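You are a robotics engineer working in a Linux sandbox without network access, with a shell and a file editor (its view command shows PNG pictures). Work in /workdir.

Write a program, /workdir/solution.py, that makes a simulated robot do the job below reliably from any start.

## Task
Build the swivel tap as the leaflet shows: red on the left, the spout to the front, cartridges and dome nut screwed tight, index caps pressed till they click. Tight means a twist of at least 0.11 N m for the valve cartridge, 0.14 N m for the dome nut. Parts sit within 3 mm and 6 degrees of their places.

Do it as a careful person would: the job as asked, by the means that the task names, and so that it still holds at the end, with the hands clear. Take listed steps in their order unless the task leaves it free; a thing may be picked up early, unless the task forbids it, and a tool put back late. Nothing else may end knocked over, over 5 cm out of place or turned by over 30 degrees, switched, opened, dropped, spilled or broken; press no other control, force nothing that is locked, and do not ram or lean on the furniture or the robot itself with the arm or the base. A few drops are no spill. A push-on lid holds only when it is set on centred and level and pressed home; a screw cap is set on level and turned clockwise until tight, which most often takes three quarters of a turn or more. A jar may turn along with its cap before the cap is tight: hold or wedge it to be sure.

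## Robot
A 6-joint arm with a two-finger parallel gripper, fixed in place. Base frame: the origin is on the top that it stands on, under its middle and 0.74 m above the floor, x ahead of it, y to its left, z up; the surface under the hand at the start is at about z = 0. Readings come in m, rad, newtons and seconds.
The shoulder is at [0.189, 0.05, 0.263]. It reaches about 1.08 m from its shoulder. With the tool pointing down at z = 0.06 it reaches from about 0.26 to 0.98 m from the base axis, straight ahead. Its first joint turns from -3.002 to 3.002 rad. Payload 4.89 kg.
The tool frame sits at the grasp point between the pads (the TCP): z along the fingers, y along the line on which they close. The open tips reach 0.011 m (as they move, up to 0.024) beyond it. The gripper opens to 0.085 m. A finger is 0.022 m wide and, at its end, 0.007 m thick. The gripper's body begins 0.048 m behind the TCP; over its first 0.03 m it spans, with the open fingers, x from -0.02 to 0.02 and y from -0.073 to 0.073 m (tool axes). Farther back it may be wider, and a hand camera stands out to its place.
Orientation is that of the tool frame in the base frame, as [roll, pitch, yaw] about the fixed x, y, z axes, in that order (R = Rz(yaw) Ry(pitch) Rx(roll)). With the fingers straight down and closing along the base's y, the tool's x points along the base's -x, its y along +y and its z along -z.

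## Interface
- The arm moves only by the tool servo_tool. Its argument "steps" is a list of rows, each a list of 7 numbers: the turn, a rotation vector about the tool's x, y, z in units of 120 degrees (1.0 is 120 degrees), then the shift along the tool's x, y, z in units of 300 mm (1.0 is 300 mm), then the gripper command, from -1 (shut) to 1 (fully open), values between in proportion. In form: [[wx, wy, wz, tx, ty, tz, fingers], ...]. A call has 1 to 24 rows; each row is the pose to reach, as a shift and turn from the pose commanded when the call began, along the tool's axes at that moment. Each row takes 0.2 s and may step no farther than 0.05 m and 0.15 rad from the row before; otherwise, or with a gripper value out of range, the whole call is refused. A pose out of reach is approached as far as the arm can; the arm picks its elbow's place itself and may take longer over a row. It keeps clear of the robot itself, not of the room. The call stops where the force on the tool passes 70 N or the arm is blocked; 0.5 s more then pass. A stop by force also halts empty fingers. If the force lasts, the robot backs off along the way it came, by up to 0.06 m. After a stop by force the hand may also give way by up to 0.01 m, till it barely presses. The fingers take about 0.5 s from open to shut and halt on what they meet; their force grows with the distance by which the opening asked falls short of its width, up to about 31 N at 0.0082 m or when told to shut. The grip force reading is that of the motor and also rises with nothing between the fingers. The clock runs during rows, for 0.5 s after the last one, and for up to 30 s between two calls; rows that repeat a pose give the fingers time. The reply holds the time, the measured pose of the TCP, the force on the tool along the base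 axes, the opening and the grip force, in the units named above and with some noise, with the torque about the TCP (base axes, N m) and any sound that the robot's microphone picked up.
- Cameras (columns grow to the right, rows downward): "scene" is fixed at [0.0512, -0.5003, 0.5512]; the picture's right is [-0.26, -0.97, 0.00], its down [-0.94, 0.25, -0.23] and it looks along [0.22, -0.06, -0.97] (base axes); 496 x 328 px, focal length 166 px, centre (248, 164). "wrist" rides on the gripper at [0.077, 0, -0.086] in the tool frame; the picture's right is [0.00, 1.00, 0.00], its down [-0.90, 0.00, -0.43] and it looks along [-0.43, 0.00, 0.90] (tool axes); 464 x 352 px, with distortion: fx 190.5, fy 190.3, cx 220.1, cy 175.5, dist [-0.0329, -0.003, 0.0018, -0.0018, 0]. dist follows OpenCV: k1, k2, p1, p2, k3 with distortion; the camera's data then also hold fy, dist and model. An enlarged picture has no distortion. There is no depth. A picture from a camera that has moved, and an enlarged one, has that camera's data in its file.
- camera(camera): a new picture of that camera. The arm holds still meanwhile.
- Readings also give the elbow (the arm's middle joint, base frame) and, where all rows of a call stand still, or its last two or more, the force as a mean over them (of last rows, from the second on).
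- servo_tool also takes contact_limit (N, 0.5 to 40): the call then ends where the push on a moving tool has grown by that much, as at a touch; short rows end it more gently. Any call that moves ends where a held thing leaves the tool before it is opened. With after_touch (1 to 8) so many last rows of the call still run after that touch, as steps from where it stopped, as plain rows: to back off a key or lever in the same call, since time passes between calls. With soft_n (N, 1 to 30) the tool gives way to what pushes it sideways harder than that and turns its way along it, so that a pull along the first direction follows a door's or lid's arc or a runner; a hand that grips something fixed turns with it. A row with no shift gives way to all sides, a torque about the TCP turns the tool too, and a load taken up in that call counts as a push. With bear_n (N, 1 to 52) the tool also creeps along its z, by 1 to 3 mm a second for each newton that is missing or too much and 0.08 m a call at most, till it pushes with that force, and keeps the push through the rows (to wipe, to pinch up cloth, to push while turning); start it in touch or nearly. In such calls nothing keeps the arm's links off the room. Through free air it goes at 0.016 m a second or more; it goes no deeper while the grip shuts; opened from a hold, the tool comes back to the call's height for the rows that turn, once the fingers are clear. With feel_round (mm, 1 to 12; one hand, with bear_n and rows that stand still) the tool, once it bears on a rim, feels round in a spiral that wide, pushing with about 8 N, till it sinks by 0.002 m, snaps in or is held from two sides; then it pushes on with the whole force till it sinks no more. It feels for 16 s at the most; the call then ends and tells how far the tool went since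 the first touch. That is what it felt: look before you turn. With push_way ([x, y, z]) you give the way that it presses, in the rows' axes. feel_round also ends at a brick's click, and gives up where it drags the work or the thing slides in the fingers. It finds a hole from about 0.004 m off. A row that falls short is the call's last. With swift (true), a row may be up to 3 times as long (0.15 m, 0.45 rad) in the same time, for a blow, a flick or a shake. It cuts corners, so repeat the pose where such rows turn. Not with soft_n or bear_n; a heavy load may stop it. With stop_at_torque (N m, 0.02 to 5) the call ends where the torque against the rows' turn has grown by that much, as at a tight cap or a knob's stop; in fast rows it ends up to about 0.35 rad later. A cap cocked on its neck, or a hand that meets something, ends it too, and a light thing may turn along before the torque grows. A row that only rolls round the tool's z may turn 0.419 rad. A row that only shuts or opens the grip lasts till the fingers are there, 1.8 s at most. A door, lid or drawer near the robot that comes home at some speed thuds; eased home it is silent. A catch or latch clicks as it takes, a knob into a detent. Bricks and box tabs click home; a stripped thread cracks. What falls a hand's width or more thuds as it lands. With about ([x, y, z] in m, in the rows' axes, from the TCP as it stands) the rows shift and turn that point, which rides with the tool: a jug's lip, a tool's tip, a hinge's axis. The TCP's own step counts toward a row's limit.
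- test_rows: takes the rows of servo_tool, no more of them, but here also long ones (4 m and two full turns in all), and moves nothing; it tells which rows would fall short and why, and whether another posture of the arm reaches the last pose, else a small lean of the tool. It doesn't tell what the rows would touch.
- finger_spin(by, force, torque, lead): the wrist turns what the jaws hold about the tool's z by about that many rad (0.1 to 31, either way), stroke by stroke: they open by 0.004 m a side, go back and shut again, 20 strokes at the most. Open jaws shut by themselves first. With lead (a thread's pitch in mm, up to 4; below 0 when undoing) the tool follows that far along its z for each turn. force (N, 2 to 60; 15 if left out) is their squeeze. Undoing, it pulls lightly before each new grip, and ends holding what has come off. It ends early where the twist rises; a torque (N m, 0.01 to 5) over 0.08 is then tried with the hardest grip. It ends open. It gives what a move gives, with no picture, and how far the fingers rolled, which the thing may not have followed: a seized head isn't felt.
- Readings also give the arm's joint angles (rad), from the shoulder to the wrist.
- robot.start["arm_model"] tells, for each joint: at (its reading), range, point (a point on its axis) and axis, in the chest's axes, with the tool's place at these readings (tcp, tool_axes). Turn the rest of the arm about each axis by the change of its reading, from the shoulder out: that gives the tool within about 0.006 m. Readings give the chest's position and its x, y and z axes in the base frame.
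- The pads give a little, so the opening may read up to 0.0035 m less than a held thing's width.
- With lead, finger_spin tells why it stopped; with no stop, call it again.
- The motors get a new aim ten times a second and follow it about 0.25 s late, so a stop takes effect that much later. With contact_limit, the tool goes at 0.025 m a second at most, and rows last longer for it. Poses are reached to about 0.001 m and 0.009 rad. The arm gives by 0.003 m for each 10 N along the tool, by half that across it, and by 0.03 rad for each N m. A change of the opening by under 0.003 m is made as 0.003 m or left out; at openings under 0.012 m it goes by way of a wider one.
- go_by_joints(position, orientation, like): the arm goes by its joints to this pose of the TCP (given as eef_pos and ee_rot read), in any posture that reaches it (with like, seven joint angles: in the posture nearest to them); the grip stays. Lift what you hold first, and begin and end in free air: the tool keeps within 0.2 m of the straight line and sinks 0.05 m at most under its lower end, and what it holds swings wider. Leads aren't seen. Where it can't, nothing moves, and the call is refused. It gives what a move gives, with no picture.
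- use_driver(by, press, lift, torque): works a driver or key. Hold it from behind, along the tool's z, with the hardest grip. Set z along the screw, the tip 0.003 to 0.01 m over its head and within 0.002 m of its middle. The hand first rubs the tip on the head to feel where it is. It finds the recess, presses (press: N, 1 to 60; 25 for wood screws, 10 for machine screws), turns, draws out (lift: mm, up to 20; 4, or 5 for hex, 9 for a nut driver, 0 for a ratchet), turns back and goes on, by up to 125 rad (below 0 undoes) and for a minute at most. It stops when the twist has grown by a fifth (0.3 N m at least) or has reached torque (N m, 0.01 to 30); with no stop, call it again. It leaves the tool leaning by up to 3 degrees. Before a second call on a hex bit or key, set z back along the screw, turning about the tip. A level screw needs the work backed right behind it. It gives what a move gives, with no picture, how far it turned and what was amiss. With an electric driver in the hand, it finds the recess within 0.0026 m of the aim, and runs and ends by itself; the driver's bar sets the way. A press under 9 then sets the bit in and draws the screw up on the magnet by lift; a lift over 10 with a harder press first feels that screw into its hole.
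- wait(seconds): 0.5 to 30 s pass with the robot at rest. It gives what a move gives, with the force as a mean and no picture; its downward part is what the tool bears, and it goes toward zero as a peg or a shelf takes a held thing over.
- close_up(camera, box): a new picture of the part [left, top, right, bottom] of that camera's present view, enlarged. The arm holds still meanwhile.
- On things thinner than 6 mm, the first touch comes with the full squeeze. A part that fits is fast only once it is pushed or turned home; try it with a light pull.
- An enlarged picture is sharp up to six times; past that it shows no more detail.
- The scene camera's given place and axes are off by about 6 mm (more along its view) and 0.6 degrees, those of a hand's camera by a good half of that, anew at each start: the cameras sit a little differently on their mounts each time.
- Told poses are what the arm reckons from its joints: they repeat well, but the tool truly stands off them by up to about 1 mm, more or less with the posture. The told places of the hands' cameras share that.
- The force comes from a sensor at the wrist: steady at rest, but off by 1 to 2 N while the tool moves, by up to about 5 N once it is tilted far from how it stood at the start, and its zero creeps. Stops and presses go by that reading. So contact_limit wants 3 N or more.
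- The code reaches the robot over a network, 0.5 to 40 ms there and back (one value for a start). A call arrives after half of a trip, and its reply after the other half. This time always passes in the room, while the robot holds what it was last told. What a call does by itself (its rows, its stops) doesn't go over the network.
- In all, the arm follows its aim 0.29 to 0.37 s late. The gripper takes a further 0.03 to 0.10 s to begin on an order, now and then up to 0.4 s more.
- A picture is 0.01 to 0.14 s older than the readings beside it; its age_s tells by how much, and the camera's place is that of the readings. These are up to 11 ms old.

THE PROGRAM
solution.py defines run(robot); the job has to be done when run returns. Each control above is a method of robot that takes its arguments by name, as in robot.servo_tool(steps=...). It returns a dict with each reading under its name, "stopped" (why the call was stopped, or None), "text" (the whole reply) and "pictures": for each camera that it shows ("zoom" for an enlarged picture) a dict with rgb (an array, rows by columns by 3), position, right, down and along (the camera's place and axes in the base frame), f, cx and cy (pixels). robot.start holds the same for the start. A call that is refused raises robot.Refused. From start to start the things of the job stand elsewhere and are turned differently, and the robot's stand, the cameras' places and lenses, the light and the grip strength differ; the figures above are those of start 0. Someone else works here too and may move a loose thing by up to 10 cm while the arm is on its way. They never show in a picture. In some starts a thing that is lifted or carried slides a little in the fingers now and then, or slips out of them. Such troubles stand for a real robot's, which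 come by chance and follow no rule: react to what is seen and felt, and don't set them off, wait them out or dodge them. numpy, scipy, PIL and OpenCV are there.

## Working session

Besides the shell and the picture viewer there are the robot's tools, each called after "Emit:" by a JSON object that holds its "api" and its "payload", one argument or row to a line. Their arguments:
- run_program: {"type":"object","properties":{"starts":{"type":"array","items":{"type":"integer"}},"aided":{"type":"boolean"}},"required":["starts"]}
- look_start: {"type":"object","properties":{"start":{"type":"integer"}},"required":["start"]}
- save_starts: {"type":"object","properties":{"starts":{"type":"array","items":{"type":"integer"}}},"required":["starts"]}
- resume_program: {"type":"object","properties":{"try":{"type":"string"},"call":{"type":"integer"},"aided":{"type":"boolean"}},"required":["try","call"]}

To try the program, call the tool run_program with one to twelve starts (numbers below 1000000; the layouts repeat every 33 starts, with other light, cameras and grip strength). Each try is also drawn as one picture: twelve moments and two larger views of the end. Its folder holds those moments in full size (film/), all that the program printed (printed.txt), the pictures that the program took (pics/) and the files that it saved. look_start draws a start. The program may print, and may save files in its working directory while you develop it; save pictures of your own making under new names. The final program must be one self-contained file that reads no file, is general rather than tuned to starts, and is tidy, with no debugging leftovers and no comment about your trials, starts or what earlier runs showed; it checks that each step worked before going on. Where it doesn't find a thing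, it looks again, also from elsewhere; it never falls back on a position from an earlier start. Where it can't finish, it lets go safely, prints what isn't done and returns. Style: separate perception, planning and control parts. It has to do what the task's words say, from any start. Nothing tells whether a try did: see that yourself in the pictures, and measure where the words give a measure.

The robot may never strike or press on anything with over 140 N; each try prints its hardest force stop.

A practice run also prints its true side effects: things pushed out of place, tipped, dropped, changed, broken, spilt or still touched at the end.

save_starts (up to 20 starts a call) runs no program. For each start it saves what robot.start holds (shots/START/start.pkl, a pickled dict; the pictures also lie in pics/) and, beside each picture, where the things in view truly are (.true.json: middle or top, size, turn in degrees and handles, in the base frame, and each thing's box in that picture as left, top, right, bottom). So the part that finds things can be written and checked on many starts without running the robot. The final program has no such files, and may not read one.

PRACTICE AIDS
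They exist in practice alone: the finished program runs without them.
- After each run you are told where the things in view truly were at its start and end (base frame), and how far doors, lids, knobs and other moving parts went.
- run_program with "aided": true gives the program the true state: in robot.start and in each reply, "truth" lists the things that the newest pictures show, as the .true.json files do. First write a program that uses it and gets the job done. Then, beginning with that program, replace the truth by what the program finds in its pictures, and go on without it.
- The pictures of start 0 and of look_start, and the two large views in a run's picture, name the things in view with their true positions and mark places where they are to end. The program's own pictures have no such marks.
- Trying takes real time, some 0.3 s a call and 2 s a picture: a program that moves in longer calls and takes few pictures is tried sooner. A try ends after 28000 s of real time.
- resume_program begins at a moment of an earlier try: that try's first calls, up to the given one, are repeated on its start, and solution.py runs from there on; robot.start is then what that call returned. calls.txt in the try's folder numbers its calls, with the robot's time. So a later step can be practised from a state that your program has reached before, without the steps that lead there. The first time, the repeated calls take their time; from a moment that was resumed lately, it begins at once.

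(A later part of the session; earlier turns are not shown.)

```bash
cd /workdir; cat dev/src/10_kit.py dev/src/20_view.py
```

```text
# ======================================================================================
# The kit and the hand
# ======================================================================================

@dataclass(frozen=True, eq=False)
class Kind:
    """A sort of part. Each is round about its z axis; its heights count from its foot."""
    name: str
    steps: tuple         # (radius, height) up to which it is that thick, from the foot on
    rims: tuple          # (radius, height) of each sharp circle that shows from above
    held_rims: tuple     # the same as it shows aslant, between the fingers
    foot_rims: tuple     # radii of the sharp circles that tell that it stands on its head
    bands: tuple         # (look, inner radius, outer radius, height) of what shows from above
    rests: tuple         # heights of the foot over the table at which it may stand waiting
    shows: float         # share of its rims that shows on the tap, more than the tap has without it
    width: float         # across the place where it is gripped
    tips: float          # height of the fingertips in the grip
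    entry: float         # height of the foot over the table where it first meets the tap
    set_on: float        # the same when it is set on, before it is screwed, pressed or let go
    seat: float          # the same when it is home

    @property
    def radius(self):
        return max(radius for radius, _ in self.steps)

    @property
    def height(self):
        return self.steps[-1][1]


def _kind(name, steps, rims, bands, shows, held_rims=None, foot_rims=(), rests=(0,), **measures):
    """A Kind from measures in mm."""
    def metres(values):
        return tuple(value * MM for value in values)

    return Kind(name, *(tuple(map(metres, circles)) for circles in (steps, rims, held_rims or rims)),
                metres(foot_rims), tuple((look, *metres(sizes)) for look, *sizes in bands), metres(rests), shows,
                **{key: value * MM for key, value in measures.items()})


COLOURS = ('red', 'blue')
CARTRIDGE = {
    colour: _kind(f'{colour} cartridge', steps=[(9, 12), (13.5, 29), (9, 37), (4, 70)],
                  rims=[(9, 37), (4, 69.5)], held_rims=[(9, 36.5), (3, 70)],
                  bands=[(colour, 4.5, 8, 37), ('golden', 0, 2.5, 70), ('plain', 15, 19, 37)],
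                  shows=0.8, width=22, tips=15, entry=74, set_on=68, seat=62, rests=(6, 0))
    for colour in COLOURS}
BASE_RING = _kind('base ring', steps=[(24, 10)], rims=[(22.45, 10), (15.6, 10)], foot_rims=(24, 16.85),
                  bands=[('grey', 16.5, 21.5, 10), ('not grey', 0, 12, 10)],
                  shows=0.72, width=47, tips=1.5, entry=132, set_on=61, seat=58)
BEARING_RING = _kind('bearing ring', steps=[(19, 9)],
                     rims=[(19, 9), (10.45, 9)], held_rims=[(18, 9), (10.45, 8), (19, 1)],
                     bands=[('pale', 12, 17.5, 9), ('not grey', 0, 7, 9)],
                     shows=0.53, width=38, tips=1.5, entry=116, set_on=58, seat=58)
SHROUD = _kind('shroud', steps=[(21, 30)], rims=[(19, 30), (9.65, 30)], foot_rims=(21.2, 16.85),
               bands=[('grey', 11, 18, 30), ('not grey', 0, 7, 30)],
               shows=0.75, width=42, tips=12, entry=132, set_on=68, seat=68)
SPOUT = _kind('spout', steps=[(18, 37)], rims=[(17, 37), (10.35, 37), (18, 36)],
              bands=[('grey', 11.5, 16.5, 37), ('not grey', 0, 7, 37)],
              shows=0.62, width=36, tips=29, entry=116, set_on=67, seat=67, rests=(18, 0))
HANDLE = _kind('handle', steps=[(23, 24)], rims=[(20, 24), (4.45, 24)], foot_rims=(19, 6),
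               bands=[('pale', 6, 19, 24), ('not pale', 26, 30, 24), ('not pale', 0, 2.5, 24)],
               shows=0.63, width=45, tips=4, entry=132, set_on=99, seat=99)
NUT = _kind('dome nut', steps=[(17, 20.5)], rims=[(14, 20.5)], foot_rims=(17, 7.8),
            bands=[('grey', 0, 12, 20.5), ('not grey', 17, 21, 20.5)],
            shows=0.65, width=33, tips=4, entry=116, set_on=115, seat=104.5)
CAP = {
    colour: _kind(f'{colour} cap', steps=[(9.5, 13)],
                  rims=[(8, 13), (9.4, 10), (9.3, 0)], held_rims=[(8, 13), (9.1, 0)], foot_rims=(9.5, 4.3),
                  bands=[(colour, 0, 7, 13), ('plain', 13, 17, 13)],
                  shows=0.45, width=19, tips=2, entry=132, set_on=125, seat=123)
    for colour in COLOURS}

# The middle line of the spout's tube, in the spout's frame, where it points along x.
TUBE = np.array([(x, 0, z) for x, z in [(24, 18), (36, 18.5), (48, 24), (60, 29.5), (72, 35), (84, 41), (96, 46.5),
                                        (108, 52), (121, 51), (130, 41), (132, 27)]]) * MM
TUBE_RADIUS = 9.5 * MM
NOSE_DIP, TUBE_SAG = np.radians(8.5), np.radians(4)    # on the table: standing, and lying on its side
STEM_SAG = np.radians(9)                               # of a cartridge that lies on the table
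HEXAGON_WIDTH = 25 * MM                                # between what its flats and its corners measure
UPSIDE_DOWN = np.diag([1.0, -1.0, -1.0])
TOPPLING = (*CARTRIDGE.values(), SPOUT)                # apt to fall over; all other kinds are squat cylinders

# The stand, in its own frame: x from the blue cartridge to the red one.
STAND_HALF, STAND_TOP = (110 * MM, 50 * MM), 18 * MM
STAND_PLACES = {'blue': -75 * MM, 'red': -20 * MM, 'peg': 60 * MM}
PEG_RADIUS, PEG_TOP = 9 * MM, 53 * MM

# The body, in its own frame: x to the right as seen from the front, y to the back.
STATION = {'red': -76 * MM, 'middle': 0.0, 'blue': 76 * MM}
DOT_FRONT, DOT_RADIUS = 43.2 * MM, 8 * MM
BOARD_TOP, DECK_TOP, BAR_TOP, SOCKET_TOP, STUD_TOP = 20 * MM, 36 * MM, 58 * MM, 74 * MM, 116 * MM
BOARD_HALF, DECK_HALF, BAR_HALF = (143 * MM, 61 * MM), (131 * MM, 58 * MM), (101 * MM, 26 * MM)
SOCKET_RIMS = (14.3 * MM, 10.5 * MM)
STUD_RIM = 5 * MM
WALL_BEHIND = 0.47    # a wall may stand right behind the leaflet
FITTINGS = {'red': (15 * MM, SOCKET_TOP), 'middle': (10 * MM, STUD_TOP), 'blue': (15 * MM, SOCKET_TOP)}

# The leaflet's steps: what goes on which station.
STEPS = [(CARTRIDGE['red'], 'red'), (CARTRIDGE['blue'], 'blue'),
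         (BASE_RING, 'red'), (BASE_RING, 'blue'), (BEARING_RING, 'middle'),
         (SHROUD, 'red'), (SHROUD, 'blue'), (SPOUT, 'middle'),
         (HANDLE, 'red'), (HANDLE, 'blue'), (NUT, 'middle'),
         (CAP['red'], 'red'), (CAP['blue'], 'blue')]

# Pitch in mm and twist in N m of what is screwed; the twist leaves a margin over what is asked.
THREADS = {CARTRIDGE['red']: (2.0, 0.2), CARTRIDGE['blue']: (2.0, 0.2), NUT: (1.75, 0.22)}

# The hand, in the tool frame.
FULL_OPENING = 85 * MM
CAMERA_MOUNT = Pose(np.array([0.0768, 0.0, -0.0862]),
                    Rotation.from_euler('xyz', [-0.4446, 0.0, np.pi / 2]).as_matrix())


def tip_reach(opening):
    """How far the fingertips stand out beyond the TCP; they swing forward as they close."""
    return np.interp(opening / MM, [8, 19, 28, 38, 48, 58, 70, 85],
                     [24.3, 24.1, 23.6, 22.9, 21.3, 19.5, 16.0, 10.8]) * MM


@lru_cache
def solids(kind):
    """The convex pieces that make up a part, each as two rings of points in its frame.

    They are slimmer than the part by what its rounded edges take from its outline.
    """
    ring, bottoms, rounding = circle(16), [0.0] + [height for _, height in kind.steps], 0.7 * MM
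    pieces = [ring * (radius - rounding) + np.multiply.outer([[bottom], [top]], UP)
              for (radius, top), bottom in zip(kind.steps, bottoms)]
    if kind is SPOUT:
        side = np.array([0.0, 1.0, 0.0])
        rings = [place + (TUBE_RADIUS - rounding) * ring @ [side, np.cross(way, side), way]
                 for place, way in zip(TUBE, unit(np.gradient(TUBE, axis=0)))]
        pieces += zip(rings, rings[1:])
    return np.reshape(pieces, (len(pieces), -1, 3))


def on_its_side(kind):
    """The axes with which a part may lie on the table; x is about level."""
    if kind is SPOUT:
        return [turn([0, TUBE_SAG, 0]) @ turn([side * np.pi / 2, 0, 0]) for side in (1, -1)]
    return [turn([np.pi / 2 + STEM_SAG * (kind in CARTRIDGE.values()), 0, 0])]


@dataclass(eq=False)
class Part:
    """A part where it was seen or put: the frame of its foot, with z along its axis."""
    kind: Kind
    frame: Pose
    score: float = 1.0

    @property
    def top(self):
        """The middle of its first rim."""
        return self.frame.to_base(self.kind.rims[0][1] * UP)

    @property
    def lies(self):
        """Whether it has fallen over; the spout may hang far over on its peg without that."""
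        return lean(self.frame) > (0.7 if self.kind is SPOUT else 0.5)

    @property
    def on_head(self):
        return self.frame.R[2, 2] < -0.7

    @property
    def middle(self):
        return self.frame.to_base(solids(self.kind).mean((0, 1)))

    @property
    def reach(self):
        """How far it reaches from its middle."""
        return np.linalg.norm(self.surface() - self.middle, axis=1).max()

    def turned_over(self):
        """The part that fills the same place the other way round."""
        return Part(self.kind, self.frame.carry(Pose(self.kind.height * UP, UPSIDE_DOWN)), self.score)

    def levelled(self):
        """The same part; if it is round and lies on its side, with its x axis level."""
        foot, axes = self.frame
        if self.kind is SPOUT or not self.lies or axes[2, 2] < -0.999:
            return self
        level = unit(np.cross(UP, axes[:, 2]))
        return Part(self.kind, Pose(foot, np.stack([level, np.cross(axes[:, 2], level), axes[:, 2]], 1)), self.score)

    def settled(self):
        """The part once it is let go on the table, where one that leans a little drops onto its foot."""
        return self.levelled() if self.lies or self.kind is SPOUT else Part(self.kind, level_frame(self.frame.p))

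    def surface(self):
        """Points spread over its outside."""
        points = [circle(16) * radius + z * UP for radius, height in self.kind.steps
                  for z in np.linspace(0, height, 4)]
        if self.kind is SPOUT:
            points += [TUBE + TUBE_RADIUS * way for way in (*np.eye(3), *-np.eye(3))]
        return self.frame.to_base(np.concatenate(points))

    def posts(self):
        """Upright cylinders from the table up that enclose it, as (place, radius, top)."""
        if lean(self.frame) < 0.2:
            posts = [(self.frame.p, radius, self.frame.p[2] + height) for radius, height in self.kind.steps]
        else:
            balls = [(self.frame.to_base(z * UP), radius) for radius, height in self.kind.steps
                     for z in np.linspace(0.2, 0.8, 3) * height]
            posts = [(place, radius, place[2] + radius) for place, radius in balls]
        if self.kind is SPOUT:
            posts += [(place, TUBE_RADIUS, place[2] + TUBE_RADIUS) for place in self.frame.to_base(TUBE)]
        return posts


# ======================================================================================
# Perception
# ======================================================================================

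def ramp(value, low, high):
    """0 at low, 1 at high, level beyond both."""
    return np.clip((value - low) / (high - low), 0.0, 1.0)


def tints(rgb):
    """How red (against green) and how yellow (against blue) colours are, whatever the light."""
    total = rgb.sum(-1) + 20.0
    return (rgb[..., 0] - rgb[..., 1]) / total, (rgb[..., 1] - rgb[..., 2]) / total


def likeness(rgb, colour):
    """From 0 to 1, how much colours look like red or blue plastic, or like brass."""
    red, yellow = tints(rgb)
    if colour == 'red':
        return ramp(red - 1.5 * np.maximum(yellow, 0), 0.06, 0.2)
    if colour == 'blue':
        return ramp(-yellow - red, 0.04, 0.18)
    return ramp(yellow, 0.14, 0.22)


class View:
    """A picture and the camera that took it."""

    def __init__(self, picture, mount=CAMERA_MOUNT, hand=None):
        self.rgb = np.asarray(picture['rgb'], np.float32)
        self.focal = np.array([picture['f'], picture.get('fy', picture['f'])])
        self.centre = np.array([picture['cx'], picture['cy']])
        self.distortion = picture.get('dist')
        axes = np.stack([picture['right'], picture['down'], picture['along']], 1)
        axes = Rotation.from_matrix(axes).as_matrix() @ CAMERA_MOUNT.R.T
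        self.tool = Pose(np.array(picture['position']) - axes @ CAMERA_MOUNT.p, axes)
        self.set_mount(mount)
        self.clear = np.ones(self.rgb.shape[:2], np.float32)
        self.covers = []    # (radius, top) of what stands on the axis of the part that is looked at
        if hand is not None:
            self._blank(hand)

    def set_mount(self, mount):
        self.camera = Pose(self.tool.to_base(mount.p), self.tool.R @ mount.R)

    def _blank(self, blocks):
        """Marks what the hand's own blocks (corners in the tool frame) hide."""
        for corners in blocks:
            pixels = self.project(self.tool.to_base(corners), bend=False)
            if np.isfinite(pixels).all():
                cv2.fillConvexPoly(self.clear, cv2.convexHull(pixels.astype(np.int32)), 0.0)
        margin = 2 * int(0.015 * self.focal[0]) + 1
        self.clear = cv2.erode(self.clear, np.ones((margin, margin), np.uint8))

    def project(self, points, bend=True):
        """Pixels of points; not a number for those behind the camera."""
        local = self.camera.to_local(points)
        depth = np.where(local[..., 2] > 0.01, local[..., 2], np.nan)
        x, y = local[..., 0] / depth, local[..., 1] / depth
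        if bend and self.distortion is not None:
            k1, k2, p1, p2, k3 = self.distortion
            r2 = np.minimum(x * x + y * y, 4.0)
            scale = 1 + r2 * (k1 + r2 * (k2 + r2 * k3))
            x, y = (x * scale + 2 * p1 * x * y + p2 * (r2 + 2 * x * x),
                    y * scale + p1 * (r2 + 2 * y * y) + 2 * p2 * x * y)
        return np.stack([x, y], -1) * self.focal + self.centre

    def sample(self, points, image=None):
        """Values of the picture (or of an image like it) at points; not a number where unseen."""
        image = self.rgb if image is None else image
        pixels = np.clip(np.nan_to_num(self.project(points), nan=-9.0) - 0.5, -9, 9999).astype(np.float32)
        count = pixels.size // 2
        sheet = np.resize(pixels, (count // 256 + 1, 256, 2))
        values = cv2.remap(image, sheet, None, cv2.INTER_LINEAR).astype(np.float32)
        values[cv2.remap(self.clear, sheet, None, cv2.INTER_LINEAR) < 0.999] = np.nan
        return values.reshape(-1, *image.shape[2:])[:count].reshape(pixels.shape[:-1] + image.shape[2:])


class Grid:
    """Square cells over a patch of a frame's xy plane."""

    def __init__(self, frame, half, cell):
        self.frame, self.cell = frame, cell
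        self.middle = np.round(np.array([half[1], half[0]]) / cell).astype(int)
        rows, columns = np.indices(2 * self.middle + 1)
        self.floor = self.place(rows, columns)

    def place(self, row, column):
        x, y = (column - self.middle[1]) * self.cell, (row - self.middle[0]) * self.cell
        return self.frame.to_base(np.stack([x, y, np.zeros_like(x)], -1))

    def index(self, points):
        local = self.frame.to_local(points)
        return local[..., 1] / self.cell + self.middle[0], local[..., 0] / self.cell + self.middle[1]

    def level(self, z):
        return self.floor + z * self.frame.R[:, 2]


def mean_seen(values, otherwise=0.0):
    """The mean over the last axis, with what is unseen counted as `otherwise`."""
    return np.where(np.isnan(values), otherwise, values).mean(-1)


# ---- the body ------------------------------------------------------------------------

def find_body(view):
    """The frame of the body in a view, and how well it matches, from 0 to 1.

    The body is a dark deck under a bright bar with three brass fittings. The front is told by
    the coloured dots, as far as they show.
    """
    light = view.rgb.mean(-1)
    brass = likeness(view.rgb, 'brass')
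    red, yellow = tints(view.rgb)
    grey = ramp(red + yellow, 0.13, 0.07)
    dark = ramp(light / np.median(light), 0.75, 0.5)
    outline = [(x, y) for x in np.linspace(-0.115, 0.115, 7) for y in (-0.047, 0.047)]
    outline += [(x, y) for x in (-0.12, 0.12) for y in (-0.02, 0.02)]
    around = [(x, y) for x in (-0.1, 0.0, 0.1) for y in (-0.12, 0.12)] + [(-0.2, 0), (0.2, 0)]
    cues = [
        (dark, [(x, y, DECK_TOP) for x, y in outline]),
        (grey * (1 - dark), [(x, y, BAR_TOP) for x in (-0.04, 0.04) for y in (-0.012, 0.012)]),
        (brass, [(STATION['red'], 0, SOCKET_TOP) + 0.012 * way for way in circle(6)]),
        (brass, [(STATION['blue'], 0, SOCKET_TOP) + 0.012 * way for way in circle(6)]),
        (brass, [(0, 0, z) for z in np.linspace(0.07, 0.11, 4)]),
        (1 - dark, [(x, y, 0.0) for x, y in around]),
    ]
    grid = Grid(level_frame((0, 0)), (1.1, 1.1), 4 * MM)
    post = np.nan_to_num(view.sample(grid.level(0.09), brass))
    seeds = grid.floor[post > 0.25]
    if len(seeds) == 0:
        return None, 0.0
    seeds = seeds[::len(seeds) // 1500 + 1]
    best = (0.0, None)
    for angle in np.arange(0, np.pi, np.radians(3)):
        R = turn(angle * UP)
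        fits = [mean_seen(view.sample(seeds[:, None] + np.array(points) @ R.T, image), 0.2)
                for image, points in cues]
        match = np.exp(np.mean(np.log(np.array(fits) + 0.1), 0)) - 0.1
        if match.max() > best[0]:
            best = (match.max(), level_frame(seeds[match.argmax()], angle))
    match, body = best
    if body is None:
        return None, 0.0
    turned = level_frame(body.p, bearing(-body.R[:, 0]))
    return max(body, turned, key=lambda frame: dots_shown(view, frame)), match


def dot_place(body, colour):
    return body.to_base([STATION[colour], -DOT_FRONT, DECK_TOP])


def dots_shown(view, body):
    """How plainly the red and the blue dot show where this body frame has them, from 0 to 1."""
    patch = np.concatenate([circle(8) * r for r in (2 * MM, 5 * MM)])
    return np.mean([mean_seen(likeness(view.sample(dot_place(body, colour) + patch), colour))
                    for colour in COLOURS])
```

```bash
cd /workdir; cat dev/src/22_rims.py dev/src/30_plan.py
```

```text
# ---- circles -------------------------------------------------------------------------

def edge_channels(rgb):
    """Brightness and two tints, scaled so that a step of 0.1 is a plain edge in any of them."""
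    red, yellow = tints(rgb)
    return np.stack([0.5 * np.log(rgb.mean(-1) + 15.0), 1.5 * red, 1.5 * yellow], -1)


def ring_offsets(radius, cell):
    """Offsets from the middle of a square kernel that holds a circle, as complex numbers."""
    span = np.arange(-int(radius / cell) - 2, int(radius / cell) + 3) * cell
    return span[None, :] + 1j * span[:, None]


def correlate(image, kernel):
    return cv2.filter2D(image.astype(np.float32), -1, kernel.astype(np.float32), borderType=cv2.BORDER_CONSTANT)


class Plan:
    """A view redrawn as seen from straight above, true to scale at one height."""

    def __init__(self, view, grid, z):
        self.cell = grid.cell
        rgb = view.sample(grid.level(z))
        seen = np.isfinite(rgb[..., 0]).astype(np.float32)
        self.seen = cv2.erode(seen, np.ones((7, 7), np.uint8))
        self.rgb = np.nan_to_num(rgb)
        smooth = cv2.GaussianBlur(edge_channels(self.rgb), (0, 0), 0.9)
        along_y, along_x = np.gradient(smooth, axis=(0, 1))
        doubled = ((along_x + 1j * along_y) ** 2).sum(-1)
        self.edges = doubled / (np.abs(doubled) + 0.012 ** 2) * self.seen

    def rim(self, radius):
        """For each cell, how much of a circle of this radius shows round it, up to 1."""
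        offsets = ring_offsets(radius, self.cell)
        weight = np.exp(-0.5 * ((np.abs(offsets) - radius) / (0.6 * self.cell)) ** 2)
        kernel = weight / weight.sum() * np.exp(2j * np.angle(offsets))
        return correlate(self.edges.real, kernel.real) + correlate(self.edges.imag, kernel.imag)

    def band(self, image, inner, outer):
        """For each cell, the mean of an image over a ring-shaped band round it."""
        distance = np.abs(ring_offsets(outer, self.cell))
        kernel = (distance >= inner) & (distance <= outer)
        return correlate(image * self.seen, kernel / kernel.sum())


def even_contrast(profiles):
    """Like edge_channels for rows of colours, but so that blur leaves an edge in its place."""
    light = (profiles + 15.0) ** 1.4
    red, green, blue = np.moveaxis(0.36 * light / light.mean((1, 2), keepdims=True), -1, 0)
    return np.stack([(red + green + blue) / 3, red - green, green - blue], -1)


def open_ways(eye, covers, radius, height):
    """The ways from the axis in which no higher cylinder (radius, height) hides a rim from the eye."""
    ways = circle(64)
    for other_radius, other_height in covers:
        if other_height > height:
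            places = ways * radius + height * UP
            shares = np.linspace(0.1, 1, 10)[:, None, None] * (other_height - height) / (eye[2] - height)
            crossings = places + (eye - places) * shares
            ways = ways[np.hypot(crossings[..., 0], crossings[..., 1]).min(0) > other_radius + 0.2 * MM]
    return ways


def trace_rims(view, frame, rims, window):
    """The edges that lie nearest to a part's rims, as rows of (place, radius, height); the number
    of places where edges are due; and the share of those that is in view."""
    steps = np.linspace(-2 * window, 2 * window, 41)
    covers = [*rims, *((radius, top - frame.p[2]) for radius, top in view.covers)]
    found, seen = [], []
    for radius, height in rims:
        ways = open_ways(frame.to_local(view.camera.p), covers, radius, height)
        if len(ways) == 0:
            continue
        places = frame.to_base(ways[:, None] * (radius + steps)[:, None] + height * UP)
        profiles = view.sample(places)
        visible = np.isfinite(profiles).all((1, 2))
        slope = ndimage.gaussian_filter1d(even_contrast(np.nan_to_num(profiles)), 2.5, axis=1, order=1, mode='nearest')
        strength = np.linalg.norm(slope, axis=-1) * 2.5 * np.sqrt(2 * np.pi)
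        inner = strength[:, 1:-1]
        peaks = (inner > strength[:, :-2]) & (inner >= strength[:, 2:]) & (inner > 0.025)
        merit = peaks * np.sqrt(inner) * np.exp(-0.5 * (steps[1:-1] / window) ** 2)
        for row in np.flatnonzero(visible & (merit.max(1) > 0)):
            k = merit[row].argmax() + 1
            before, peak, after = strength[row, k - 1:k + 2]
            fraction = 0.5 * (before - after) / (before - 2 * peak + after)
            place = places[row, k] + fraction * (places[row, k + 1] - places[row, k])
            found.append([*place, radius, height])
        seen.extend(visible)
    return np.array(found).reshape(-1, 5), len(seen), np.mean(seen or [0])


def rim_errors(view, frame, edges):
    """How far traced edges lie outside the rims of a part with this frame."""
    eye = frame.to_local(view.camera.p)
    rays = frame.to_local(edges[:, :3]) - eye
    hits = eye + rays * ((edges[:, 4] - eye[2]) / rays[:, 2])[:, None]
    return np.hypot(hits[:, 0], hits[:, 1]) - edges[:, 3]


def fit_rims(views, frame_of, spread, rims, windows=(1.5 * MM, 0.8 * MM, 0.6 * MM)):
    """Fits a part's rims to the edges in some views.

    frame_of turns the unknowns into the part's frame; they start at zero and are expected to stay
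    within about `spread`. Gives the frame and the share of the rims that lies on edges.
    """
    spread = np.asarray(spread, float)
    unknowns = np.zeros(len(spread))
    for window in windows:
        traced = [(view, *trace_rims(view, frame_of(unknowns), rims, window)) for view in views]
        traced = [(view, edges, due * max(seen, 0.7)) for view, edges, due, seen in traced if seen >= 0.4]
        if sum(len(edges) for _, edges, _ in traced) < 16:
            return frame_of(unknowns), 0.0

        def misses(x):
            frame = frame_of(x)
            return np.concatenate([rim_errors(view, frame, edges) for view, edges, _ in traced]) / window

        def errors(x):
            miss = misses(x)
            return np.concatenate([0.6 * np.sign(miss) * np.sqrt(np.log1p((miss / 0.3) ** 2)), x / spread])

        unknowns = least_squares(errors, unknowns, x_scale=spread).x
    on_edge = np.exp(-(misses(unknowns) / 0.85) ** 2).sum()
    return frame_of(unknowns), on_edge / sum(due for _, _, due in traced)


def slid(frame):
    """The frames that differ from this one by a shift across its z axis."""
    return lambda x: Pose(frame.to_base(point(x, 0)), frame.R)


def slid_and_tipped(frame, height):
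    """The frames that differ from this one by any shift, and by a tilt about a point of its axis."""
    def frame_of(x):
        R = frame.R @ turn(point(x[3:], 0))
        return Pose(frame.to_base(x[:3] + height * UP) - height * R[:, 2], R)

    return frame_of


def search_rims(view, frame, rims, search):
    """The frame within `search` across the z axis of this one where the rims fit, and how well."""
    grid = Grid(frame, np.full(2, search + rims[0][0] + 4 * MM), 0.6 * MM)
    plans = {height: Plan(view, grid, height) for height in {h for _, h in rims}}
    response = sum(plans[height].rim(radius) for radius, height in rims)
    response[np.linalg.norm(grid.floor - frame.p, axis=-1) > search] = -np.inf
    start = Pose(grid.floor.reshape(-1, 3)[response.argmax()], frame.R)
    return fit_rims([view], slid(start), (3 * MM, 3 * MM), rims)


def locate(view, part, search, shifts=(0.0,)):
    """A part as a close view shows it, near where it is expected.

    It is taken to have the expected height and tilt unless plainly different ones fit better;
    those are sought from each of the shifts along its axis. Height shows by size, so it is less
    sure for a small part.
    """
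    rims = part.kind.rims
    best = Part(part.kind, *search_rims(view, part.frame, rims, search))
    to_beat = max(best.score + 0.04, 0.65)
    for shift in shifts:
        start, _ = search_rims(view, part.frame.shifted(shift * part.frame.R[:, 2]), rims, search)
        frame, fit = fit_rims([view], slid_and_tipped(start, rims[0][1]), (3 * MM,) * 3 + (0.1, 0.1), rims,
                              (2.5 * MM, 1.5 * MM, 0.8 * MM, 0.6 * MM))
        change = part.frame.inverse().carry(frame)
        if fit > to_beat and (abs(change.p[2]) > (5 * MM) ** 2 / rims[0][0] or lean(change) > np.radians(1.5)):
            best, to_beat = Part(part.kind, frame, fit), fit
    return best


def locate_on_end(view, part):
    """A squat part that stands near this place: on its foot, or on its head if the rims of its foot show."""
    kind = part.kind
    frame = level_frame(part.middle).at_height(STAND_TOP if part.surface()[:, 2].min() > 12 * MM else 0.0)
    upright = Part(kind, *search_rims(view, frame, kind.rims, 8 * MM))
    if kind.foot_rims:
        turned = Part(kind, *search_rims(view, frame, [(radius, kind.height) for radius in kind.foot_rims], 8 * MM))
        if turned.score > max(0.45, upright.score - 0.1):
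            return turned.turned_over()
    return upright


def locate_held(view, part):
    """A part as it shows between the fingers: it may have slid along the pads or tipped between them."""
    rims, pivot, axes = part.kind.held_rims, part.top, view.tool.R

    def pinched(slide):
        def frame_of(x):
            R = turn(x[3] * axes[:, 1])
            return Pose(pivot + axes @ (x[:3] + slide) + R @ (part.frame.p - pivot), R @ part.frame.R)

        return frame_of

    best = Part(part.kind, part.frame, 0.0)
    for along, across in product((0, 3, 6, 10, 14), (0, 3, -3)):
        frame, fit = fit_rims([view], pinched(np.array([across, 0, along]) * MM), (2 * MM, 0.5 * MM, 2 * MM, 0.03),
                              rims, (2 * MM, 1.2 * MM, 0.8 * MM, 0.6 * MM))
        if fit > best.score + 0.03:
            best = Part(part.kind, frame, fit)
        if best.score > 0.88:
            break
    return best


# ---- the camera's mount --------------------------------------------------------------

BODY_MARKS = ([((STATION[colour], -DOT_FRONT, DECK_TOP), [(DOT_RADIUS, 0.0)]) for colour in COLOURS]
              + [((STATION[colour], 0.0, SOCKET_TOP), [(r, 0.0) for r in SOCKET_RIMS]) for colour in COLOURS]
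              + [((0.0, 0.0, STUD_TOP), [(STUD_RIM, 0.0)])])


def sight_marks(view, body, search):
    """The marks of the bare body that a view shows, as (view, place on the body, pixel)."""
    sightings = []
    for mark, rims in BODY_MARKS:
        frame, fit = search_rims(view, Pose(body.to_base(mark), body.R), rims, min(search, 1.5 * rims[0][0]))
        if fit > 0.5:
            sightings.append((view, np.array(mark), view.project(frame.p)))
    return sightings


def solve_mount(sightings, body):
    """The camera's true mount and the body's frame that explain the sightings best, and the
    typical error that is left."""
    spread = np.array([4 * MM] * 3 + [0.008] * 3 + [0.02, 0.02, 0.1])

    def unpack(x):
        mount = Pose(CAMERA_MOUNT.p + x[:3], turn(x[3:6]) @ CAMERA_MOUNT.R)
        return mount, level_frame(body.p[:2] + x[6:8], bearing(body.R[:, 0]) + x[8])

    def misses(x):
        mount, frame = unpack(x)
        result = []
        for view, mark, pixel in sightings:
            view.set_mount(mount)
            place = frame.to_base(mark)
            result.append((view.project(place) - pixel) / view.focal * np.linalg.norm(place - view.camera.p))
        return np.array(result)

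    def errors(x):
        return np.concatenate([misses(x).ravel() / (0.25 * MM), x / spread])

    x = least_squares(errors, np.zeros(9), loss='soft_l1', x_scale=spread).x
    x = least_squares(errors, x, loss='cauchy', x_scale=spread).x
    return (*unpack(x), np.median(np.linalg.norm(misses(x), axis=1)))


# ======================================================================================
# Planning
# ======================================================================================

def tool_axes(yaw, tilt=0.0):
    """Fingers down with the camera's side towards yaw; a tilt swings the fingers to that side."""
    return turn(yaw * UP) @ np.diag([1.0, -1.0, -1.0]) @ turn([0.0, tilt, 0.0])


class Kinematics:
    """What the arm can reach with its elbow up, and paths that keep the wrist off its stop."""

    SPIN_LIMIT = 2.9
    ELBOW_BACK = 0.14    # how far the elbow may lean behind the shoulder, where no camera looks
    LINK_RADIUS = 0.065

    def __init__(self, start):
        model = start['arm_model']
        points = np.array(model['point']) + start['chest position']
        across = np.array(model['axis'][1])

        def length(a, b):
            return np.linalg.norm(np.cross(points[b] - points[a], across))

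        self.shoulder = point(points[0], points[1][2])
        self.upper_arm, self.forearm = length(1, 3), length(3, 4)
        self.wrist_link = abs((points[6] - points[5]) @ model['axis'][5])
        self.side_offset = (points[5] - points[0]) @ across
        self.hand_length = np.linalg.norm(np.cross(np.array(model['tcp']) - model['point'][5], model['axis'][5]))
        self.wall = None    # a frame that has the wall at y = 0, and the room before it

    def _wrist(self, p, along):
        """The arm's swing, where the forearm ends in its plane, and the way from there to the hand."""
        wrist = p - self.hand_length * along - self.shoulder
        radius = max(np.hypot(wrist[0], wrist[1]), self.side_offset)
        swing = bearing(wrist) - np.arcsin(self.side_offset / radius)
        across = heading(swing + np.pi / 2)
        outward = unit(np.cross(along, across))
        end = wrist - self.wrist_link * outward
        return swing, np.array([end @ heading(swing), end[2]]), outward

    def spin(self, pose):
        """The angle of the last joint."""
        *_, outward = self._wrist(pose.p, pose.R[:, 2])
        return np.arctan2(outward @ pose.R[:, 1], -outward @ pose.R[:, 0])

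    def with_spin(self, p, along, spin):
        *_, outward = self._wrist(p, along)
        x = turn(spin * along) @ -outward
        return Pose(p, np.stack([x, np.cross(along, x), along], 1))

    def _posture(self, pose):
        """The arm's swing, and where the elbow and the forearm's end lie in its plane."""
        swing, end, _ = self._wrist(pose.p, pose.R[:, 2])
        span = np.linalg.norm(end)
        cosine = (self.upper_arm ** 2 + span ** 2 - self.forearm ** 2) / (2 * self.upper_arm * span)
        return swing, self.upper_arm * heading(bearing(end) + np.arccos(np.clip(cosine, -1, 1)))[:2], end

    def _corners(self, pose):
        """The corners of the arm's middle line: across the elbow, down the forearm, and across to the wrist."""
        swing, elbow, end = self._posture(pose)
        elbow, end = self.shoulder + np.array([elbow, end]) @ [heading(swing), UP]
        aside = self.side_offset * heading(swing + np.pi / 2)
        return np.array([elbow + aside, elbow, end, end + aside, pose.p - self.hand_length * pose.R[:, 2]])

    def underside(self, pose):
        """Points spread over the lower side of the forearm and the wrist."""
        corners = self._corners(pose)
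        middles = np.linspace(corners[1:-1], corners[2:], 6).reshape(-1, 1, 3)
        ball = np.concatenate([circle(8) * np.cos(dip) - np.sin(dip) * UP for dip in (0.0, 0.7, 1.3)])
        return (middles + self.LINK_RADIUS * ball).reshape(-1, 3)

    def slack(self, pose):
        """How far inside the arm's reach a pose lies; below zero when it is out of reach."""
        if abs(self.spin(pose)) > self.SPIN_LIMIT:
            return -1.0
        _, elbow, end = self._posture(pose)
        slack = min(self.upper_arm + self.forearm - 0.008 - np.linalg.norm(end), end[0] - 0.135,
                    elbow[0] + self.ELBOW_BACK)
        if self.wall is None:
            return slack
        return min(slack, -self.wall.to_local(self._corners(pose))[:, 1].max() - self.LINK_RADIUS - 0.025)

    def raised(self, pose, height):
        """The pose straight above this one that comes nearest to a height within the arm's reach."""
        higher = (pose.at_height(z) for z in np.arange(height, pose.p[2], -0.01))
        return next((other for other in higher if self.slack(other) > 0.004), pose)

    def path(self, start, goal, count=40):
        """Poses along the straight way, bent outward where that would pass close to the shoulder."""
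        spins = self.spin(start), self.spin(goal)
        nearest = min(gap(start.p, self.shoulder), gap(goal.p, self.shoulder), 0.38)
        poses = []
        for s in np.linspace(0, 1, count):
            p = start.p + s * (goal.p - start.p)
            out = point(p - self.shoulder, 0)
            p = p + unit(out) * max(0.0, nearest - np.linalg.norm(out))
            along = unit((1 - s) * start.R[:, 2] + s * goal.R[:, 2])
            poses.append(self.with_spin(p, along, (1 - s) * spins[0] + s * spins[1]))
        return poses


def hand_blocks(opening):
    """The fingers and the palm as blocks of eight corners, in the tool frame."""
    pad, tip = opening / 2, tip_reach(opening)
    knuckle = 0.064 + 0.11 * opening

    def block(half_x, *outline):
        return np.array([(x, y, z) for x in (-half_x, half_x) for y, z in outline])

    finger = [
        block(0.011, (pad, tip), (pad + 0.007, tip), (pad, tip - 0.04), (pad + 0.007, tip - 0.04)),
        block(0.009, (pad + 0.007, tip - 0.006), (pad + 0.0135, tip - 0.006),
              (pad + 0.007, tip - 0.04), (pad + 0.0135, tip - 0.04)),
        block(0.019, (pad, tip - 0.038), (pad + 0.016, tip - 0.038), (0.004, -0.075), (0.022, -0.075)),
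        block(0.014, (pad + 0.014, tip - 0.039), (pad + 0.033, tip - 0.039), (0.035, -0.085), (knuckle, -0.085)),
    ]
    palm = block(0.02, (-0.018, -0.048), (0.018, -0.048), (-0.04, -0.085), (0.04, -0.085))
    return finger + [corners * (1, -1, 1) for corners in finger] + [palm]


@lru_cache
def hand_points(opening):
    """Points spread over the hand, its camera and the wrist, in the tool frame."""
    def box(xs, ys, zs):
        return np.array([(x, y, z) for x in xs for z in zs for y in ys])

    blocks = hand_blocks(opening) + [box((0.058, 0.102), (-0.017, 0.017), (-0.076, -0.118)),
                                     box((-0.058, -0.03), (-0.019, 0.019), (-0.082, -0.13))]
    points = []
    for corners in blocks:
        cube = corners.reshape(2, 2, 2, 3)
        for axis in range(3):
            span = np.linalg.norm(np.diff(cube, axis=axis), axis=-1).max()
            shares = np.linspace(0, 1, int(span / (0.012 if axis == 1 else 0.009)) + 2)
            cube = np.moveaxis(np.tensordot(np.stack([1 - shares, shares], 1), cube, (1, axis)), 0, axis)
        points.append(cube.reshape(-1, 3))
    points += [circle(16) * 0.04 - z * UP for z in np.arange(0.088, 0.3, 0.03)]
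    return np.concatenate(points)


class Obstacles:
    """Upright posts (place, radius, top) and blocks (frame, half sizes, top) on the ground."""

    def __init__(self, posts, blocks, ground):
        self.places, self.radii, self.tops = (np.array(column) for column in zip(*posts))
        self.blocks, self.ground = blocks, ground

    def clearance(self, points, headroom=1.5 * MM):
        """The least level distance from the points to what they don't pass over with this headroom."""
        least = 0.1 if self.ground is None else min(0.1, self.ground.clearance(points, headroom))
        low = points[points[:, 2] - headroom < self.tops.max()]
        if len(low) == 0:
            return least
        near = np.linalg.norm(self.places[:, :2] - low[:, :2].mean(0), axis=1) < 0.25
        beside = np.linalg.norm(low[:, None, :2] - self.places[near, :2], axis=-1) - self.radii[near]
        least = beside[low[:, 2:] - headroom < self.tops[near]].min(initial=least)
        for frame, half, top in self.blocks:
            over = np.abs(frame.to_local(low[low[:, 2] - headroom < top])[:, :2]) - half
            least = (np.linalg.norm(np.maximum(over, 0), axis=1) + np.minimum(over.max(1), 0)).min(initial=least)
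        return least


class Bench:
    """What is known of the work: the body, the stand, the loose parts and what is built."""

    def __init__(self, body):
        self.body, self.stand, self.ground = body, None, None
        self.loose, self.built = [], []

    def seated(self, kind, station):
        """A part as it is when it is home, with its x axis to the front."""
        return Part(kind, self.body.carry(Pose(point((STATION[station], 0), kind.seat), turn(-np.pi / 2 * UP))))

    def finished(self):
        return [self.seated(*step) for step in STEPS]

    def on_axis(self, place):
        """The fittings and built parts that stand at a place, as (radius, top)."""
        return [(radius, top) for foot, radius, top in self._posts(self.built) if gap(foot, place) < 6 * MM]

    def _posts(self, parts):
        return ([post for part in parts for post in part.posts()]
                + [(self.body.to_base([STATION[name], 0, 0]), *size) for name, size in FITTINGS.items()])

    def obstacles(self, parts=None, apart_from=None):
        """The body, the stand and the parts (all, unless some are given).

        With apart_from, a part, that part is left out, and so is all that stands on its axis.
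        """
        parts = self.loose + self.built if parts is None else parts
        posts = self._posts(part for part in parts if part is not apart_from)
        blocks = [(self.body, BOARD_HALF, BOARD_TOP), (self.body, DECK_HALF, DECK_TOP), (self.body, BAR_HALF, BAR_TOP)]
        if self.stand is not None:
            posts.append((self.stand.to_base([STAND_PLACES['peg'], 0, 0]), PEG_RADIUS, PEG_TOP))
            blocks.append((self.stand, STAND_HALF, STAND_TOP))
        if apart_from is not None:
            posts = [post for post in posts if gap(post[0], apart_from.frame.p) > 6 * MM]
        return Obstacles(posts, blocks, self.ground)
```

```bash
cd /workdir; cat dev/src/24_parts.py
```

```text
# ---- loose parts ---------------------------------------------------------------------

def wood_of(view):
    """The brightness and the two tints of the wooden table in a view."""
    rgb = view.rgb[::4, ::4][view.clear[::4, ::4] > 0]
    red, yellow = tints(rgb)
    wooden = (red > 0.025) & (red < 0.13) & (yellow > 0.035) & (yellow < 0.12)
    if wooden.mean() < 0.05:
        return 135.0, 0.07, 0.07
    return np.median(rgb[wooden].mean(-1)), np.median(red[wooden]), np.median(yellow[wooden])


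def looks(rgb, wood):
    """For each look that tells parts apart, how much these colours have it, from 0 to 1."""
    red, yellow = tints(rgb)
    light, warmth = rgb.mean(-1) / wood[0], 1 + (red - wood[1] + yellow - wood[2]) / 0.15    # both are 1 for wood
    found = {colour: likeness(rgb, colour) for colour in COLOURS}
    found['golden'] = ramp(yellow - wood[2], 0.0, 0.06)
    found['grey'] = ramp(warmth, 0.75, 0.45) * ramp(light, 0.3, 0.5) * (1 - found['blue'])
    found['pale'] = ramp(warmth, 0.85, 0.6) * ramp(light, 0.7, 1.0) * (1 - found['blue'])
    found['wooden'] = ramp(warmth, 0.5, 0.7) * ramp(warmth, 1.9, 1.5)
    found['plain'] = 1 - np.maximum(found['red'], found['blue'])
    found['not grey'], found['not pale'] = 1 - found['grey'], 1 - found['pale']
    return found


def on_body(body, points, margin=0.0):
    return (np.abs(body.to_local(points)[..., :2]) < np.add(BOARD_HALF, margin)).all(-1)


def hidden_by_body(view, body, points):
    """Whether the body stands between the camera and these points."""
    eye, local = body.to_local(view.camera.p), body.to_local(points)
    hidden = np.zeros(local.shape[:-1], bool)
    for half, top in ((DECK_HALF, DECK_TOP), (BAR_HALF, 0.1)):
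        z = np.maximum(top, local[..., 2:])
        crossing = eye + (local - eye) * (z - eye[2]) / (local[..., 2:] - eye[2])
        hidden |= (np.abs(crossing[..., :2]) < half).all(-1)
    return hidden


def steepness(view, points):
    """A weight that falls as the camera sees these points more from the side."""
    ray = points - view.camera.p
    return (ray[..., 2] ** 2 / (ray ** 2).sum(-1)) ** 2


def match_kinds(view, grid, body, kinds):
    """For each kind and height of rest: how well it matches at each cell, and how well it shows."""
    wood = wood_of(view)

    @lru_cache(maxsize=2)
    def plan_at(z):
        plan = Plan(view, grid, z)
        plan.seen[hidden_by_body(view, body, grid.level(z))] = 0
        return plan, looks(plan.rgb, wood)

    for kind, rest in sorted(((kind, rest) for kind in kinds for rest in kind.rests),
                             key=lambda pair: pair[0].height + pair[1]):
        cues = []
        for name, inner, outer, height in kind.bands:
            plan, look = plan_at(rest + height)
            cues.append(plan.band(look[name], inner, outer))
        plan, _ = plan_at(rest + kind.rims[0][1])
        if kind.bands[0][0] not in COLOURS:
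            cues += [plan.rim(radius) / 0.8 for radius, _ in (2 * kind.rims)[:2]]
        match = np.prod(np.clip(cues, 0.05, 1), 0) ** (2 / len(cues))
        yield kind, rest, match, ramp(plan.band(plan.seen, 0, kind.radius), 0.7, 1.0)


def propose_parts(views, grid, body, kinds):
    """The places on a grid where the views agree that one of these kinds may stand."""
    totals = {}
    for view in views:
        weight = steepness(view, grid.floor).astype(np.float32)
        for kind, rest, match, shown in match_kinds(view, grid, body, kinds):
            totals[kind, rest] = totals.get((kind, rest), 0) + np.array([match, np.ones_like(match)]) * shown * weight
    off_body, proposals = ~on_body(body, grid.floor), []
    for (kind, rest), (total, weight) in totals.items():
        score = total / np.maximum(weight, 0.4) * off_body
        for row, column in np.argwhere((score > 0.35) & (score == ndimage.maximum_filter(score, 9))):
            proposals.append(Part(kind, level_frame(grid.floor[row, column]).at_height(rest), score[row, column]))
    return proposals


def best_views(views, points, count=3):
    """The views that show most of these points, the steepest first."""
    showing = [view for view in views if np.isfinite(view.sample(points)).mean() > 0.8]
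    return sorted(showing, key=lambda view: -steepness(view, points.mean(0)))[:count]


def confirm(views, part):
    """A proposed part, fitted to its rims and scored by them."""
    kind = part.kind
    frame, fit = fit_rims(best_views(views, part.top + circle(8) * kind.radius), slid(part.frame),
                          (3 * MM, 3 * MM), kind.rims, (1.5 * MM, 0.8 * MM))
    usual = abs(frame.p[2] - kind.rests[0]) < MM
    return Part(kind, frame, fit * np.sqrt(part.score) * (1.0 if usual else 0.8))


def foreign(view):
    """An image of how much a view shows something other than wood."""
    return 1 - looks(view.rgb, wood_of(view))['wooden']


def find_tube(views, hub, angles=np.radians(np.arange(0, 360, 3))):
    """The spout that has this standing hub, scored by its tube: a bar of metal with wood to both sides."""
    images = [foreign(view) for view in views]

    def posed(angle, dip):
        R = turn(angle * UP) @ turn([0, dip, 0])
        return Pose(point(hub.top - SPOUT.height * R[:, 2], hub.frame.p[2] + SPOUT.radius * np.sin(dip)), R)

    def match(frame):
        line = frame.to_base(TUBE)
        total, weights = 0.0, 0.0
        for view, image in zip(views, images):
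            across = unit(np.cross(np.gradient(line, axis=0), line - view.camera.p))
            inside, beside = (view.sample(line + np.multiply.outer(offsets, across) * MM, image).mean(0)
                              for offsets in ((-4.5, 0, 4.5), (-15, -10.5, 10.5, 15)))
            cues = inside * (1 - beside)
            weight = ramp(np.isfinite(cues).mean(), 0.5, 1.0) * steepness(view, frame.p)
            total, weights = total + mean_seen(cues, 0.3) * weight, weights + weight
        return total / max(weights, 0.2)

    dips = (0.0, NOSE_DIP) if hub.frame.p[2] < 5 * MM else (0.0,)
    rough = max(angles, key=lambda angle: match(posed(angle, 0.0)))
    frame = max((posed(rough + step, dip) for step in np.radians(np.arange(-4, 4.1, 0.5)) for dip in dips), key=match)
    return Part(SPOUT, frame, match(frame))


def overlap(a, b):
    return any(gap(p, q) < 0.8 * (r + s) for p, r, _ in a.posts() for q, s, _ in b.posts())


def find_parts(views, grid, body, wanted):
    """The loose parts in the views, as far as they are in the list of wanted kinds."""
    candidates = [confirm(views, part) for part in propose_parts(views, grid, body, list(dict.fromkeys(wanted)))]
    hubs = sorted((part for part in candidates if part.kind is SPOUT), key=lambda part: -part.score)[:8]
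    candidates = [part for part in candidates if part.kind is not SPOUT]
    for hub in hubs:
        spout = find_tube(best_views(views, hub.top[None]), hub)
        candidates.append(Part(SPOUT, spout.frame, np.sqrt(hub.score) * ramp(spout.score, 0.3, 0.6)))
    found, wanted = [], list(wanted)
    for part in sorted(candidates, key=lambda part: -part.score):
        least = 0.6 if part.kind is SPOUT else 0.3
        if part.score > least and part.kind in wanted and not any(overlap(part, other) for other in found):
            found.append(part)
            wanted.remove(part.kind)
    return found


def find_stand(parts):
    """The frame of the stand, told by the two cartridges in it; None unless both are there."""
    feet = {colour: part.frame.p for part in parts for colour in COLOURS if part.kind is CARTRIDGE[colour]}
    if len(feet) < 2 or abs(gap(*feet.values()) - (STAND_PLACES['red'] - STAND_PLACES['blue'])) > 6 * MM:
        return None
    angle = bearing(feet['red'] - feet['blue'])
    return level_frame(feet['red'] - STAND_PLACES['red'] * heading(angle), angle)


# ---- fallen parts --------------------------------------------------------------------

def own_look(view, kind):
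    """An image of how much a view shows what a kind is made of."""
    look = looks(view.rgb, wood_of(view))
    for own, other in (COLOURS, COLOURS[::-1]):
        if kind is CAP[own]:
            return look[own]
        if kind is CARTRIDGE[own]:
            return np.maximum(likeness(view.rgb, 'brass'), look[own]) * (1 - look[other])
    return (1 - look['wooden']) * (1 - look['golden']) * look['plain']


def silhouette(pieces, shape):
    """An image of what convex pieces cover; their points are given as (column, row)."""
    image = np.zeros(shape, np.uint8)
    for pixels in np.clip(np.nan_to_num(pieces), -2000, 2000):
        cv2.fillConvexPoly(image, cv2.convexHull(np.round(16 * pixels).astype(np.int32)), 255, cv2.LINE_AA, 4)
    return image.astype(np.float32) / 255


def fringe(image, width):
    """The band, so many pixels wide, round what an image covers."""
    size = 2 * int(round(width)) + 1
    return cv2.dilate(image, cv2.getStructuringElement(cv2.MORPH_ELLIPSE, (size, size))) - image


def covered(view, part):
    return silhouette(view.project(part.frame.to_base(solids(part.kind))) - 0.5, view.rgb.shape[:2])


def uncovered(view, parts):
    return np.prod([1 - covered(view, part) for part in parts], 0)


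def propose_fallen(views, grid, kind, others):
    """The places on a grid and the attitudes in which the outline of a part matches, the best first."""
    images = [own_look(view, kind) * uncovered(view, others) for view in views]
    attitudes = [np.eye(3), *on_its_side(kind)] + [UPSIDE_DOWN] * (kind is SPOUT)
    middle = solids(kind).mean((0, 1))
    local = solids(kind) - middle
    half = int(np.linalg.norm(local, axis=-1).max() / grid.cell) + 8
    proposals = []
    for attitude, floor in product(attitudes, (0.0, STAND_TOP)):
        places = grid.level(floor - (local @ attitude[2]).min())
        shown = np.array([view.sample(places, image) for view, image in zip(views, images)])
        weights = np.array([steepness(view, places) ** 4 for view in views]) * np.isfinite(shown)
        own, other = ((np.nan_to_num(share) * weights).sum(0) / np.maximum(weights.sum(0), 1e-6)
                      for share in (shown, 1 - shown))
        scores, angles = np.zeros((2, *own.shape))
        for angle in np.radians(np.arange(0, 360, 6)):
            pieces = local @ (turn(angle * UP) @ attitude).T @ grid.frame.R
            inside = silhouette(pieces[..., :2] / grid.cell + half, (2 * half + 1,) * 2)
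            beside = fringe(inside, 6 * MM / grid.cell)
            match = correlate(own, inside / inside.sum()) * correlate(other, beside / beside.sum()) ** 2
            angles[match > scores] = angle
            scores = np.maximum(scores, match)
        for cell in map(tuple, np.argwhere((scores > 0.32) & (scores == ndimage.maximum_filter(scores, half)))):
            R = turn(angles[cell] * UP) @ attitude
            proposals.append(Part(kind, Pose(places[cell] - R @ middle, R), scores[cell]))
    return sorted(proposals, key=lambda part: -part.score)


def fit_outline(views, part, others):
    """A part, shifted and turned above the table till its outline fits in views from several sides."""
    known = [view.clear * uncovered(view, others) for view in views]
    images = [own_look(view, part.kind) * weight for view, weight in zip(views, known)]
    gains = [image - 0.4 * weight for image, weight in zip(images, known)]
    pivot, reach = part.middle, part.reach

    def moved(x):
        R = turn(x[3:] * MM / (0.5 * reach))
        return Part(part.kind, Pose(pivot + x[:3] * MM + R @ (part.frame.p - pivot), R @ part.frame.R))

    def loss(x):
        trial = moved(x)
        sunk = max(0.0, -trial.frame.to_base(solids(part.kind))[..., 2].min() - 0.5 * MM)
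        return -sum(np.vdot(covered(view, trial), gain) for view, gain in zip(views, gains)) * (1 - sunk / 0.05)

    x = np.zeros(6)
    for step in (6.0, 2.0):
        x = minimize(loss, x, method='Nelder-Mead', options=dict(
            initial_simplex=np.vstack([x, x + step * np.eye(6)]), xatol=0.3, fatol=np.inf, maxfev=300)).x
    fitted, scores = moved(x), []
    for view, image, weight in zip(views, images, known):
        inside = covered(view, fitted)
        beside = fringe(inside, 5 * MM * view.focal[0] / np.linalg.norm(pivot - view.camera.p))
        share_inside, share_beside = (np.vdot(mask, image) / (np.vdot(mask, weight) + 1) for mask in (inside, beside))
        scores.append(share_inside * (1 - share_beside) ** 2)
    return Part(part.kind, fitted.frame, np.mean(scores)).levelled()


def shows_colour(view, part):
    """Whether a part that is red or blue somewhere shows that colour."""
    colour, inside = part.kind.bands[0][0], covered(view, part)
    return colour not in COLOURS or np.vdot(inside, likeness(view.rgb, colour)) > 0.03 * inside.sum()


def streaks_along(view, part):
    """Whether the light on a squat part that lies on its side runs in streaks along its axis, as it has to."""
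    steps = np.linspace(-0.35, 0.35, 15) * part.kind.height
    across, _, along = part.frame.R.T
    light = view.sample(part.middle + 0.9 * part.kind.radius * UP + steps[:, None, None] * along
                        + steps[:, None] * across).mean(-1)
    return not light.std(0).mean() > 1.2 * light.std(1).mean()


def locate_fallen(views, guess, others):
    """A part, however it lies, in close views from above and from the sides; None if it isn't there.

    The ends of a squat part that lies on its side are taken to be as the guess has them.
    """
    grid = Grid(level_frame(guess.middle), np.full(2, guess.reach + 0.04), 1.5 * MM)
    starts = [*propose_fallen(views, grid, guess.kind, others)[:4], guess]
    if guess.kind not in TOPPLING:
        standing = max((locate_on_end(views[0], start) for start in starts), key=lambda part: part.score)
        if standing.score > 0.7:
            return standing
        starts = [start.turned_over() if start.frame.R[:, 2] @ guess.frame.R[:, 2] < 0 else start for start in starts]
    fits = [fit_outline(views, start, others) for start in starts]
    best = max((part for part in fits if part.score > 0.5 and any(shows_colour(view, part) for view in views)),
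               key=lambda part: part.score, default=None)
    if best is None or best.kind in TOPPLING:
        return best
    if abs(best.frame.R[2, 2]) > 0.95:
        return locate_on_end(views[0], best)
    if sum(streaks_along(view, best) for view in views) < len(views) / 2:    # its sides mirror the table
        quarter = level_frame(best.middle, np.pi / 2).carry(level_frame(best.middle).inverse())
        turned = fit_outline(views, Part(best.kind, quarter.carry(best.frame)), others)
        return turned if turned.score > best.score - 0.1 else best
    return best


# ---- the table -----------------------------------------------------------------------

class Ground:
    """Where the table is bare, and the large things that rise from it.

    Pale ones (the leaflet) and dark ones (the robot's own plate) are taken to rise steeply from
    their outlines, leaning away from the line of the body.
    """

    SLOPE, PALE_TOP, DARK_TOP = 3.0, 0.28, 0.1

    def __init__(self, views, body):
        self.grid = Grid(body, (0.75, 0.55), 5 * MM)
        wooden, light = [], []
        for view in views:
            rgb, wood = view.sample(self.grid.floor), wood_of(view)
            wooden.append(np.where(np.isfinite(rgb[..., 0]), looks(np.nan_to_num(rgb), wood)['wooden'], -1))
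            light.append(np.nan_to_num(rgb.mean(-1)) / wood[0])
        wooden, pale = np.max(wooden, 0), np.max(light, 0) > 0.6
        at_body = on_body(body, self.grid.floor, 0.02)
        other = (wooden >= 0) & (wooden < 0.5) & ~at_body
        self.to_edge = self._outside(self._large(wooden < 0.5) & ~at_body)
        tall = ndimage.binary_dilation(self._large(other & pale), iterations=12, mask=wooden < 0)    # may go on unseen
        self.rises = [(self._outside(tall), self.PALE_TOP), (self._outside(self._large(other & ~pale)), self.DARK_TOP)]

    @staticmethod
    def _large(cells):
        """The large patches among these cells, with their holes and notches filled."""
        cells = cells.astype(np.uint8)
        for operation, size in ((cv2.MORPH_CLOSE, 3), (cv2.MORPH_OPEN, 13), (cv2.MORPH_CLOSE, 19)):
            cells = cv2.morphologyEx(cells, operation, np.ones((size, size), np.uint8))
        return cells > 0

    def _outside(self, cells):
        """For each cell, how far it lies outside these cells; below zero within them."""
        if not cells.any():
            return np.ones(cells.shape)
        return (ndimage.distance_transform_edt(~cells) - ndimage.distance_transform_edt(cells)) * self.grid.cell

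    def _read(self, image, points):
        return ndimage.map_coordinates(image, self.grid.index(points), order=1, mode='nearest')

    def room(self, points):
        """How far points lie inside the open table."""
        return self._read(self.to_edge, points)

    def clearance(self, points, headroom):
        """The least level distance from the points to the things that rise higher."""
        body, z = self.grid.frame, points[:, 2] - headroom
        feet = points - np.outer(np.sign(body.to_local(points)[:, 1]) * z / self.SLOPE, body.R[:, 1])
        return min(np.where(z < top, self._read(outside, feet), 1.0).min() for outside, top in self.rises)
```

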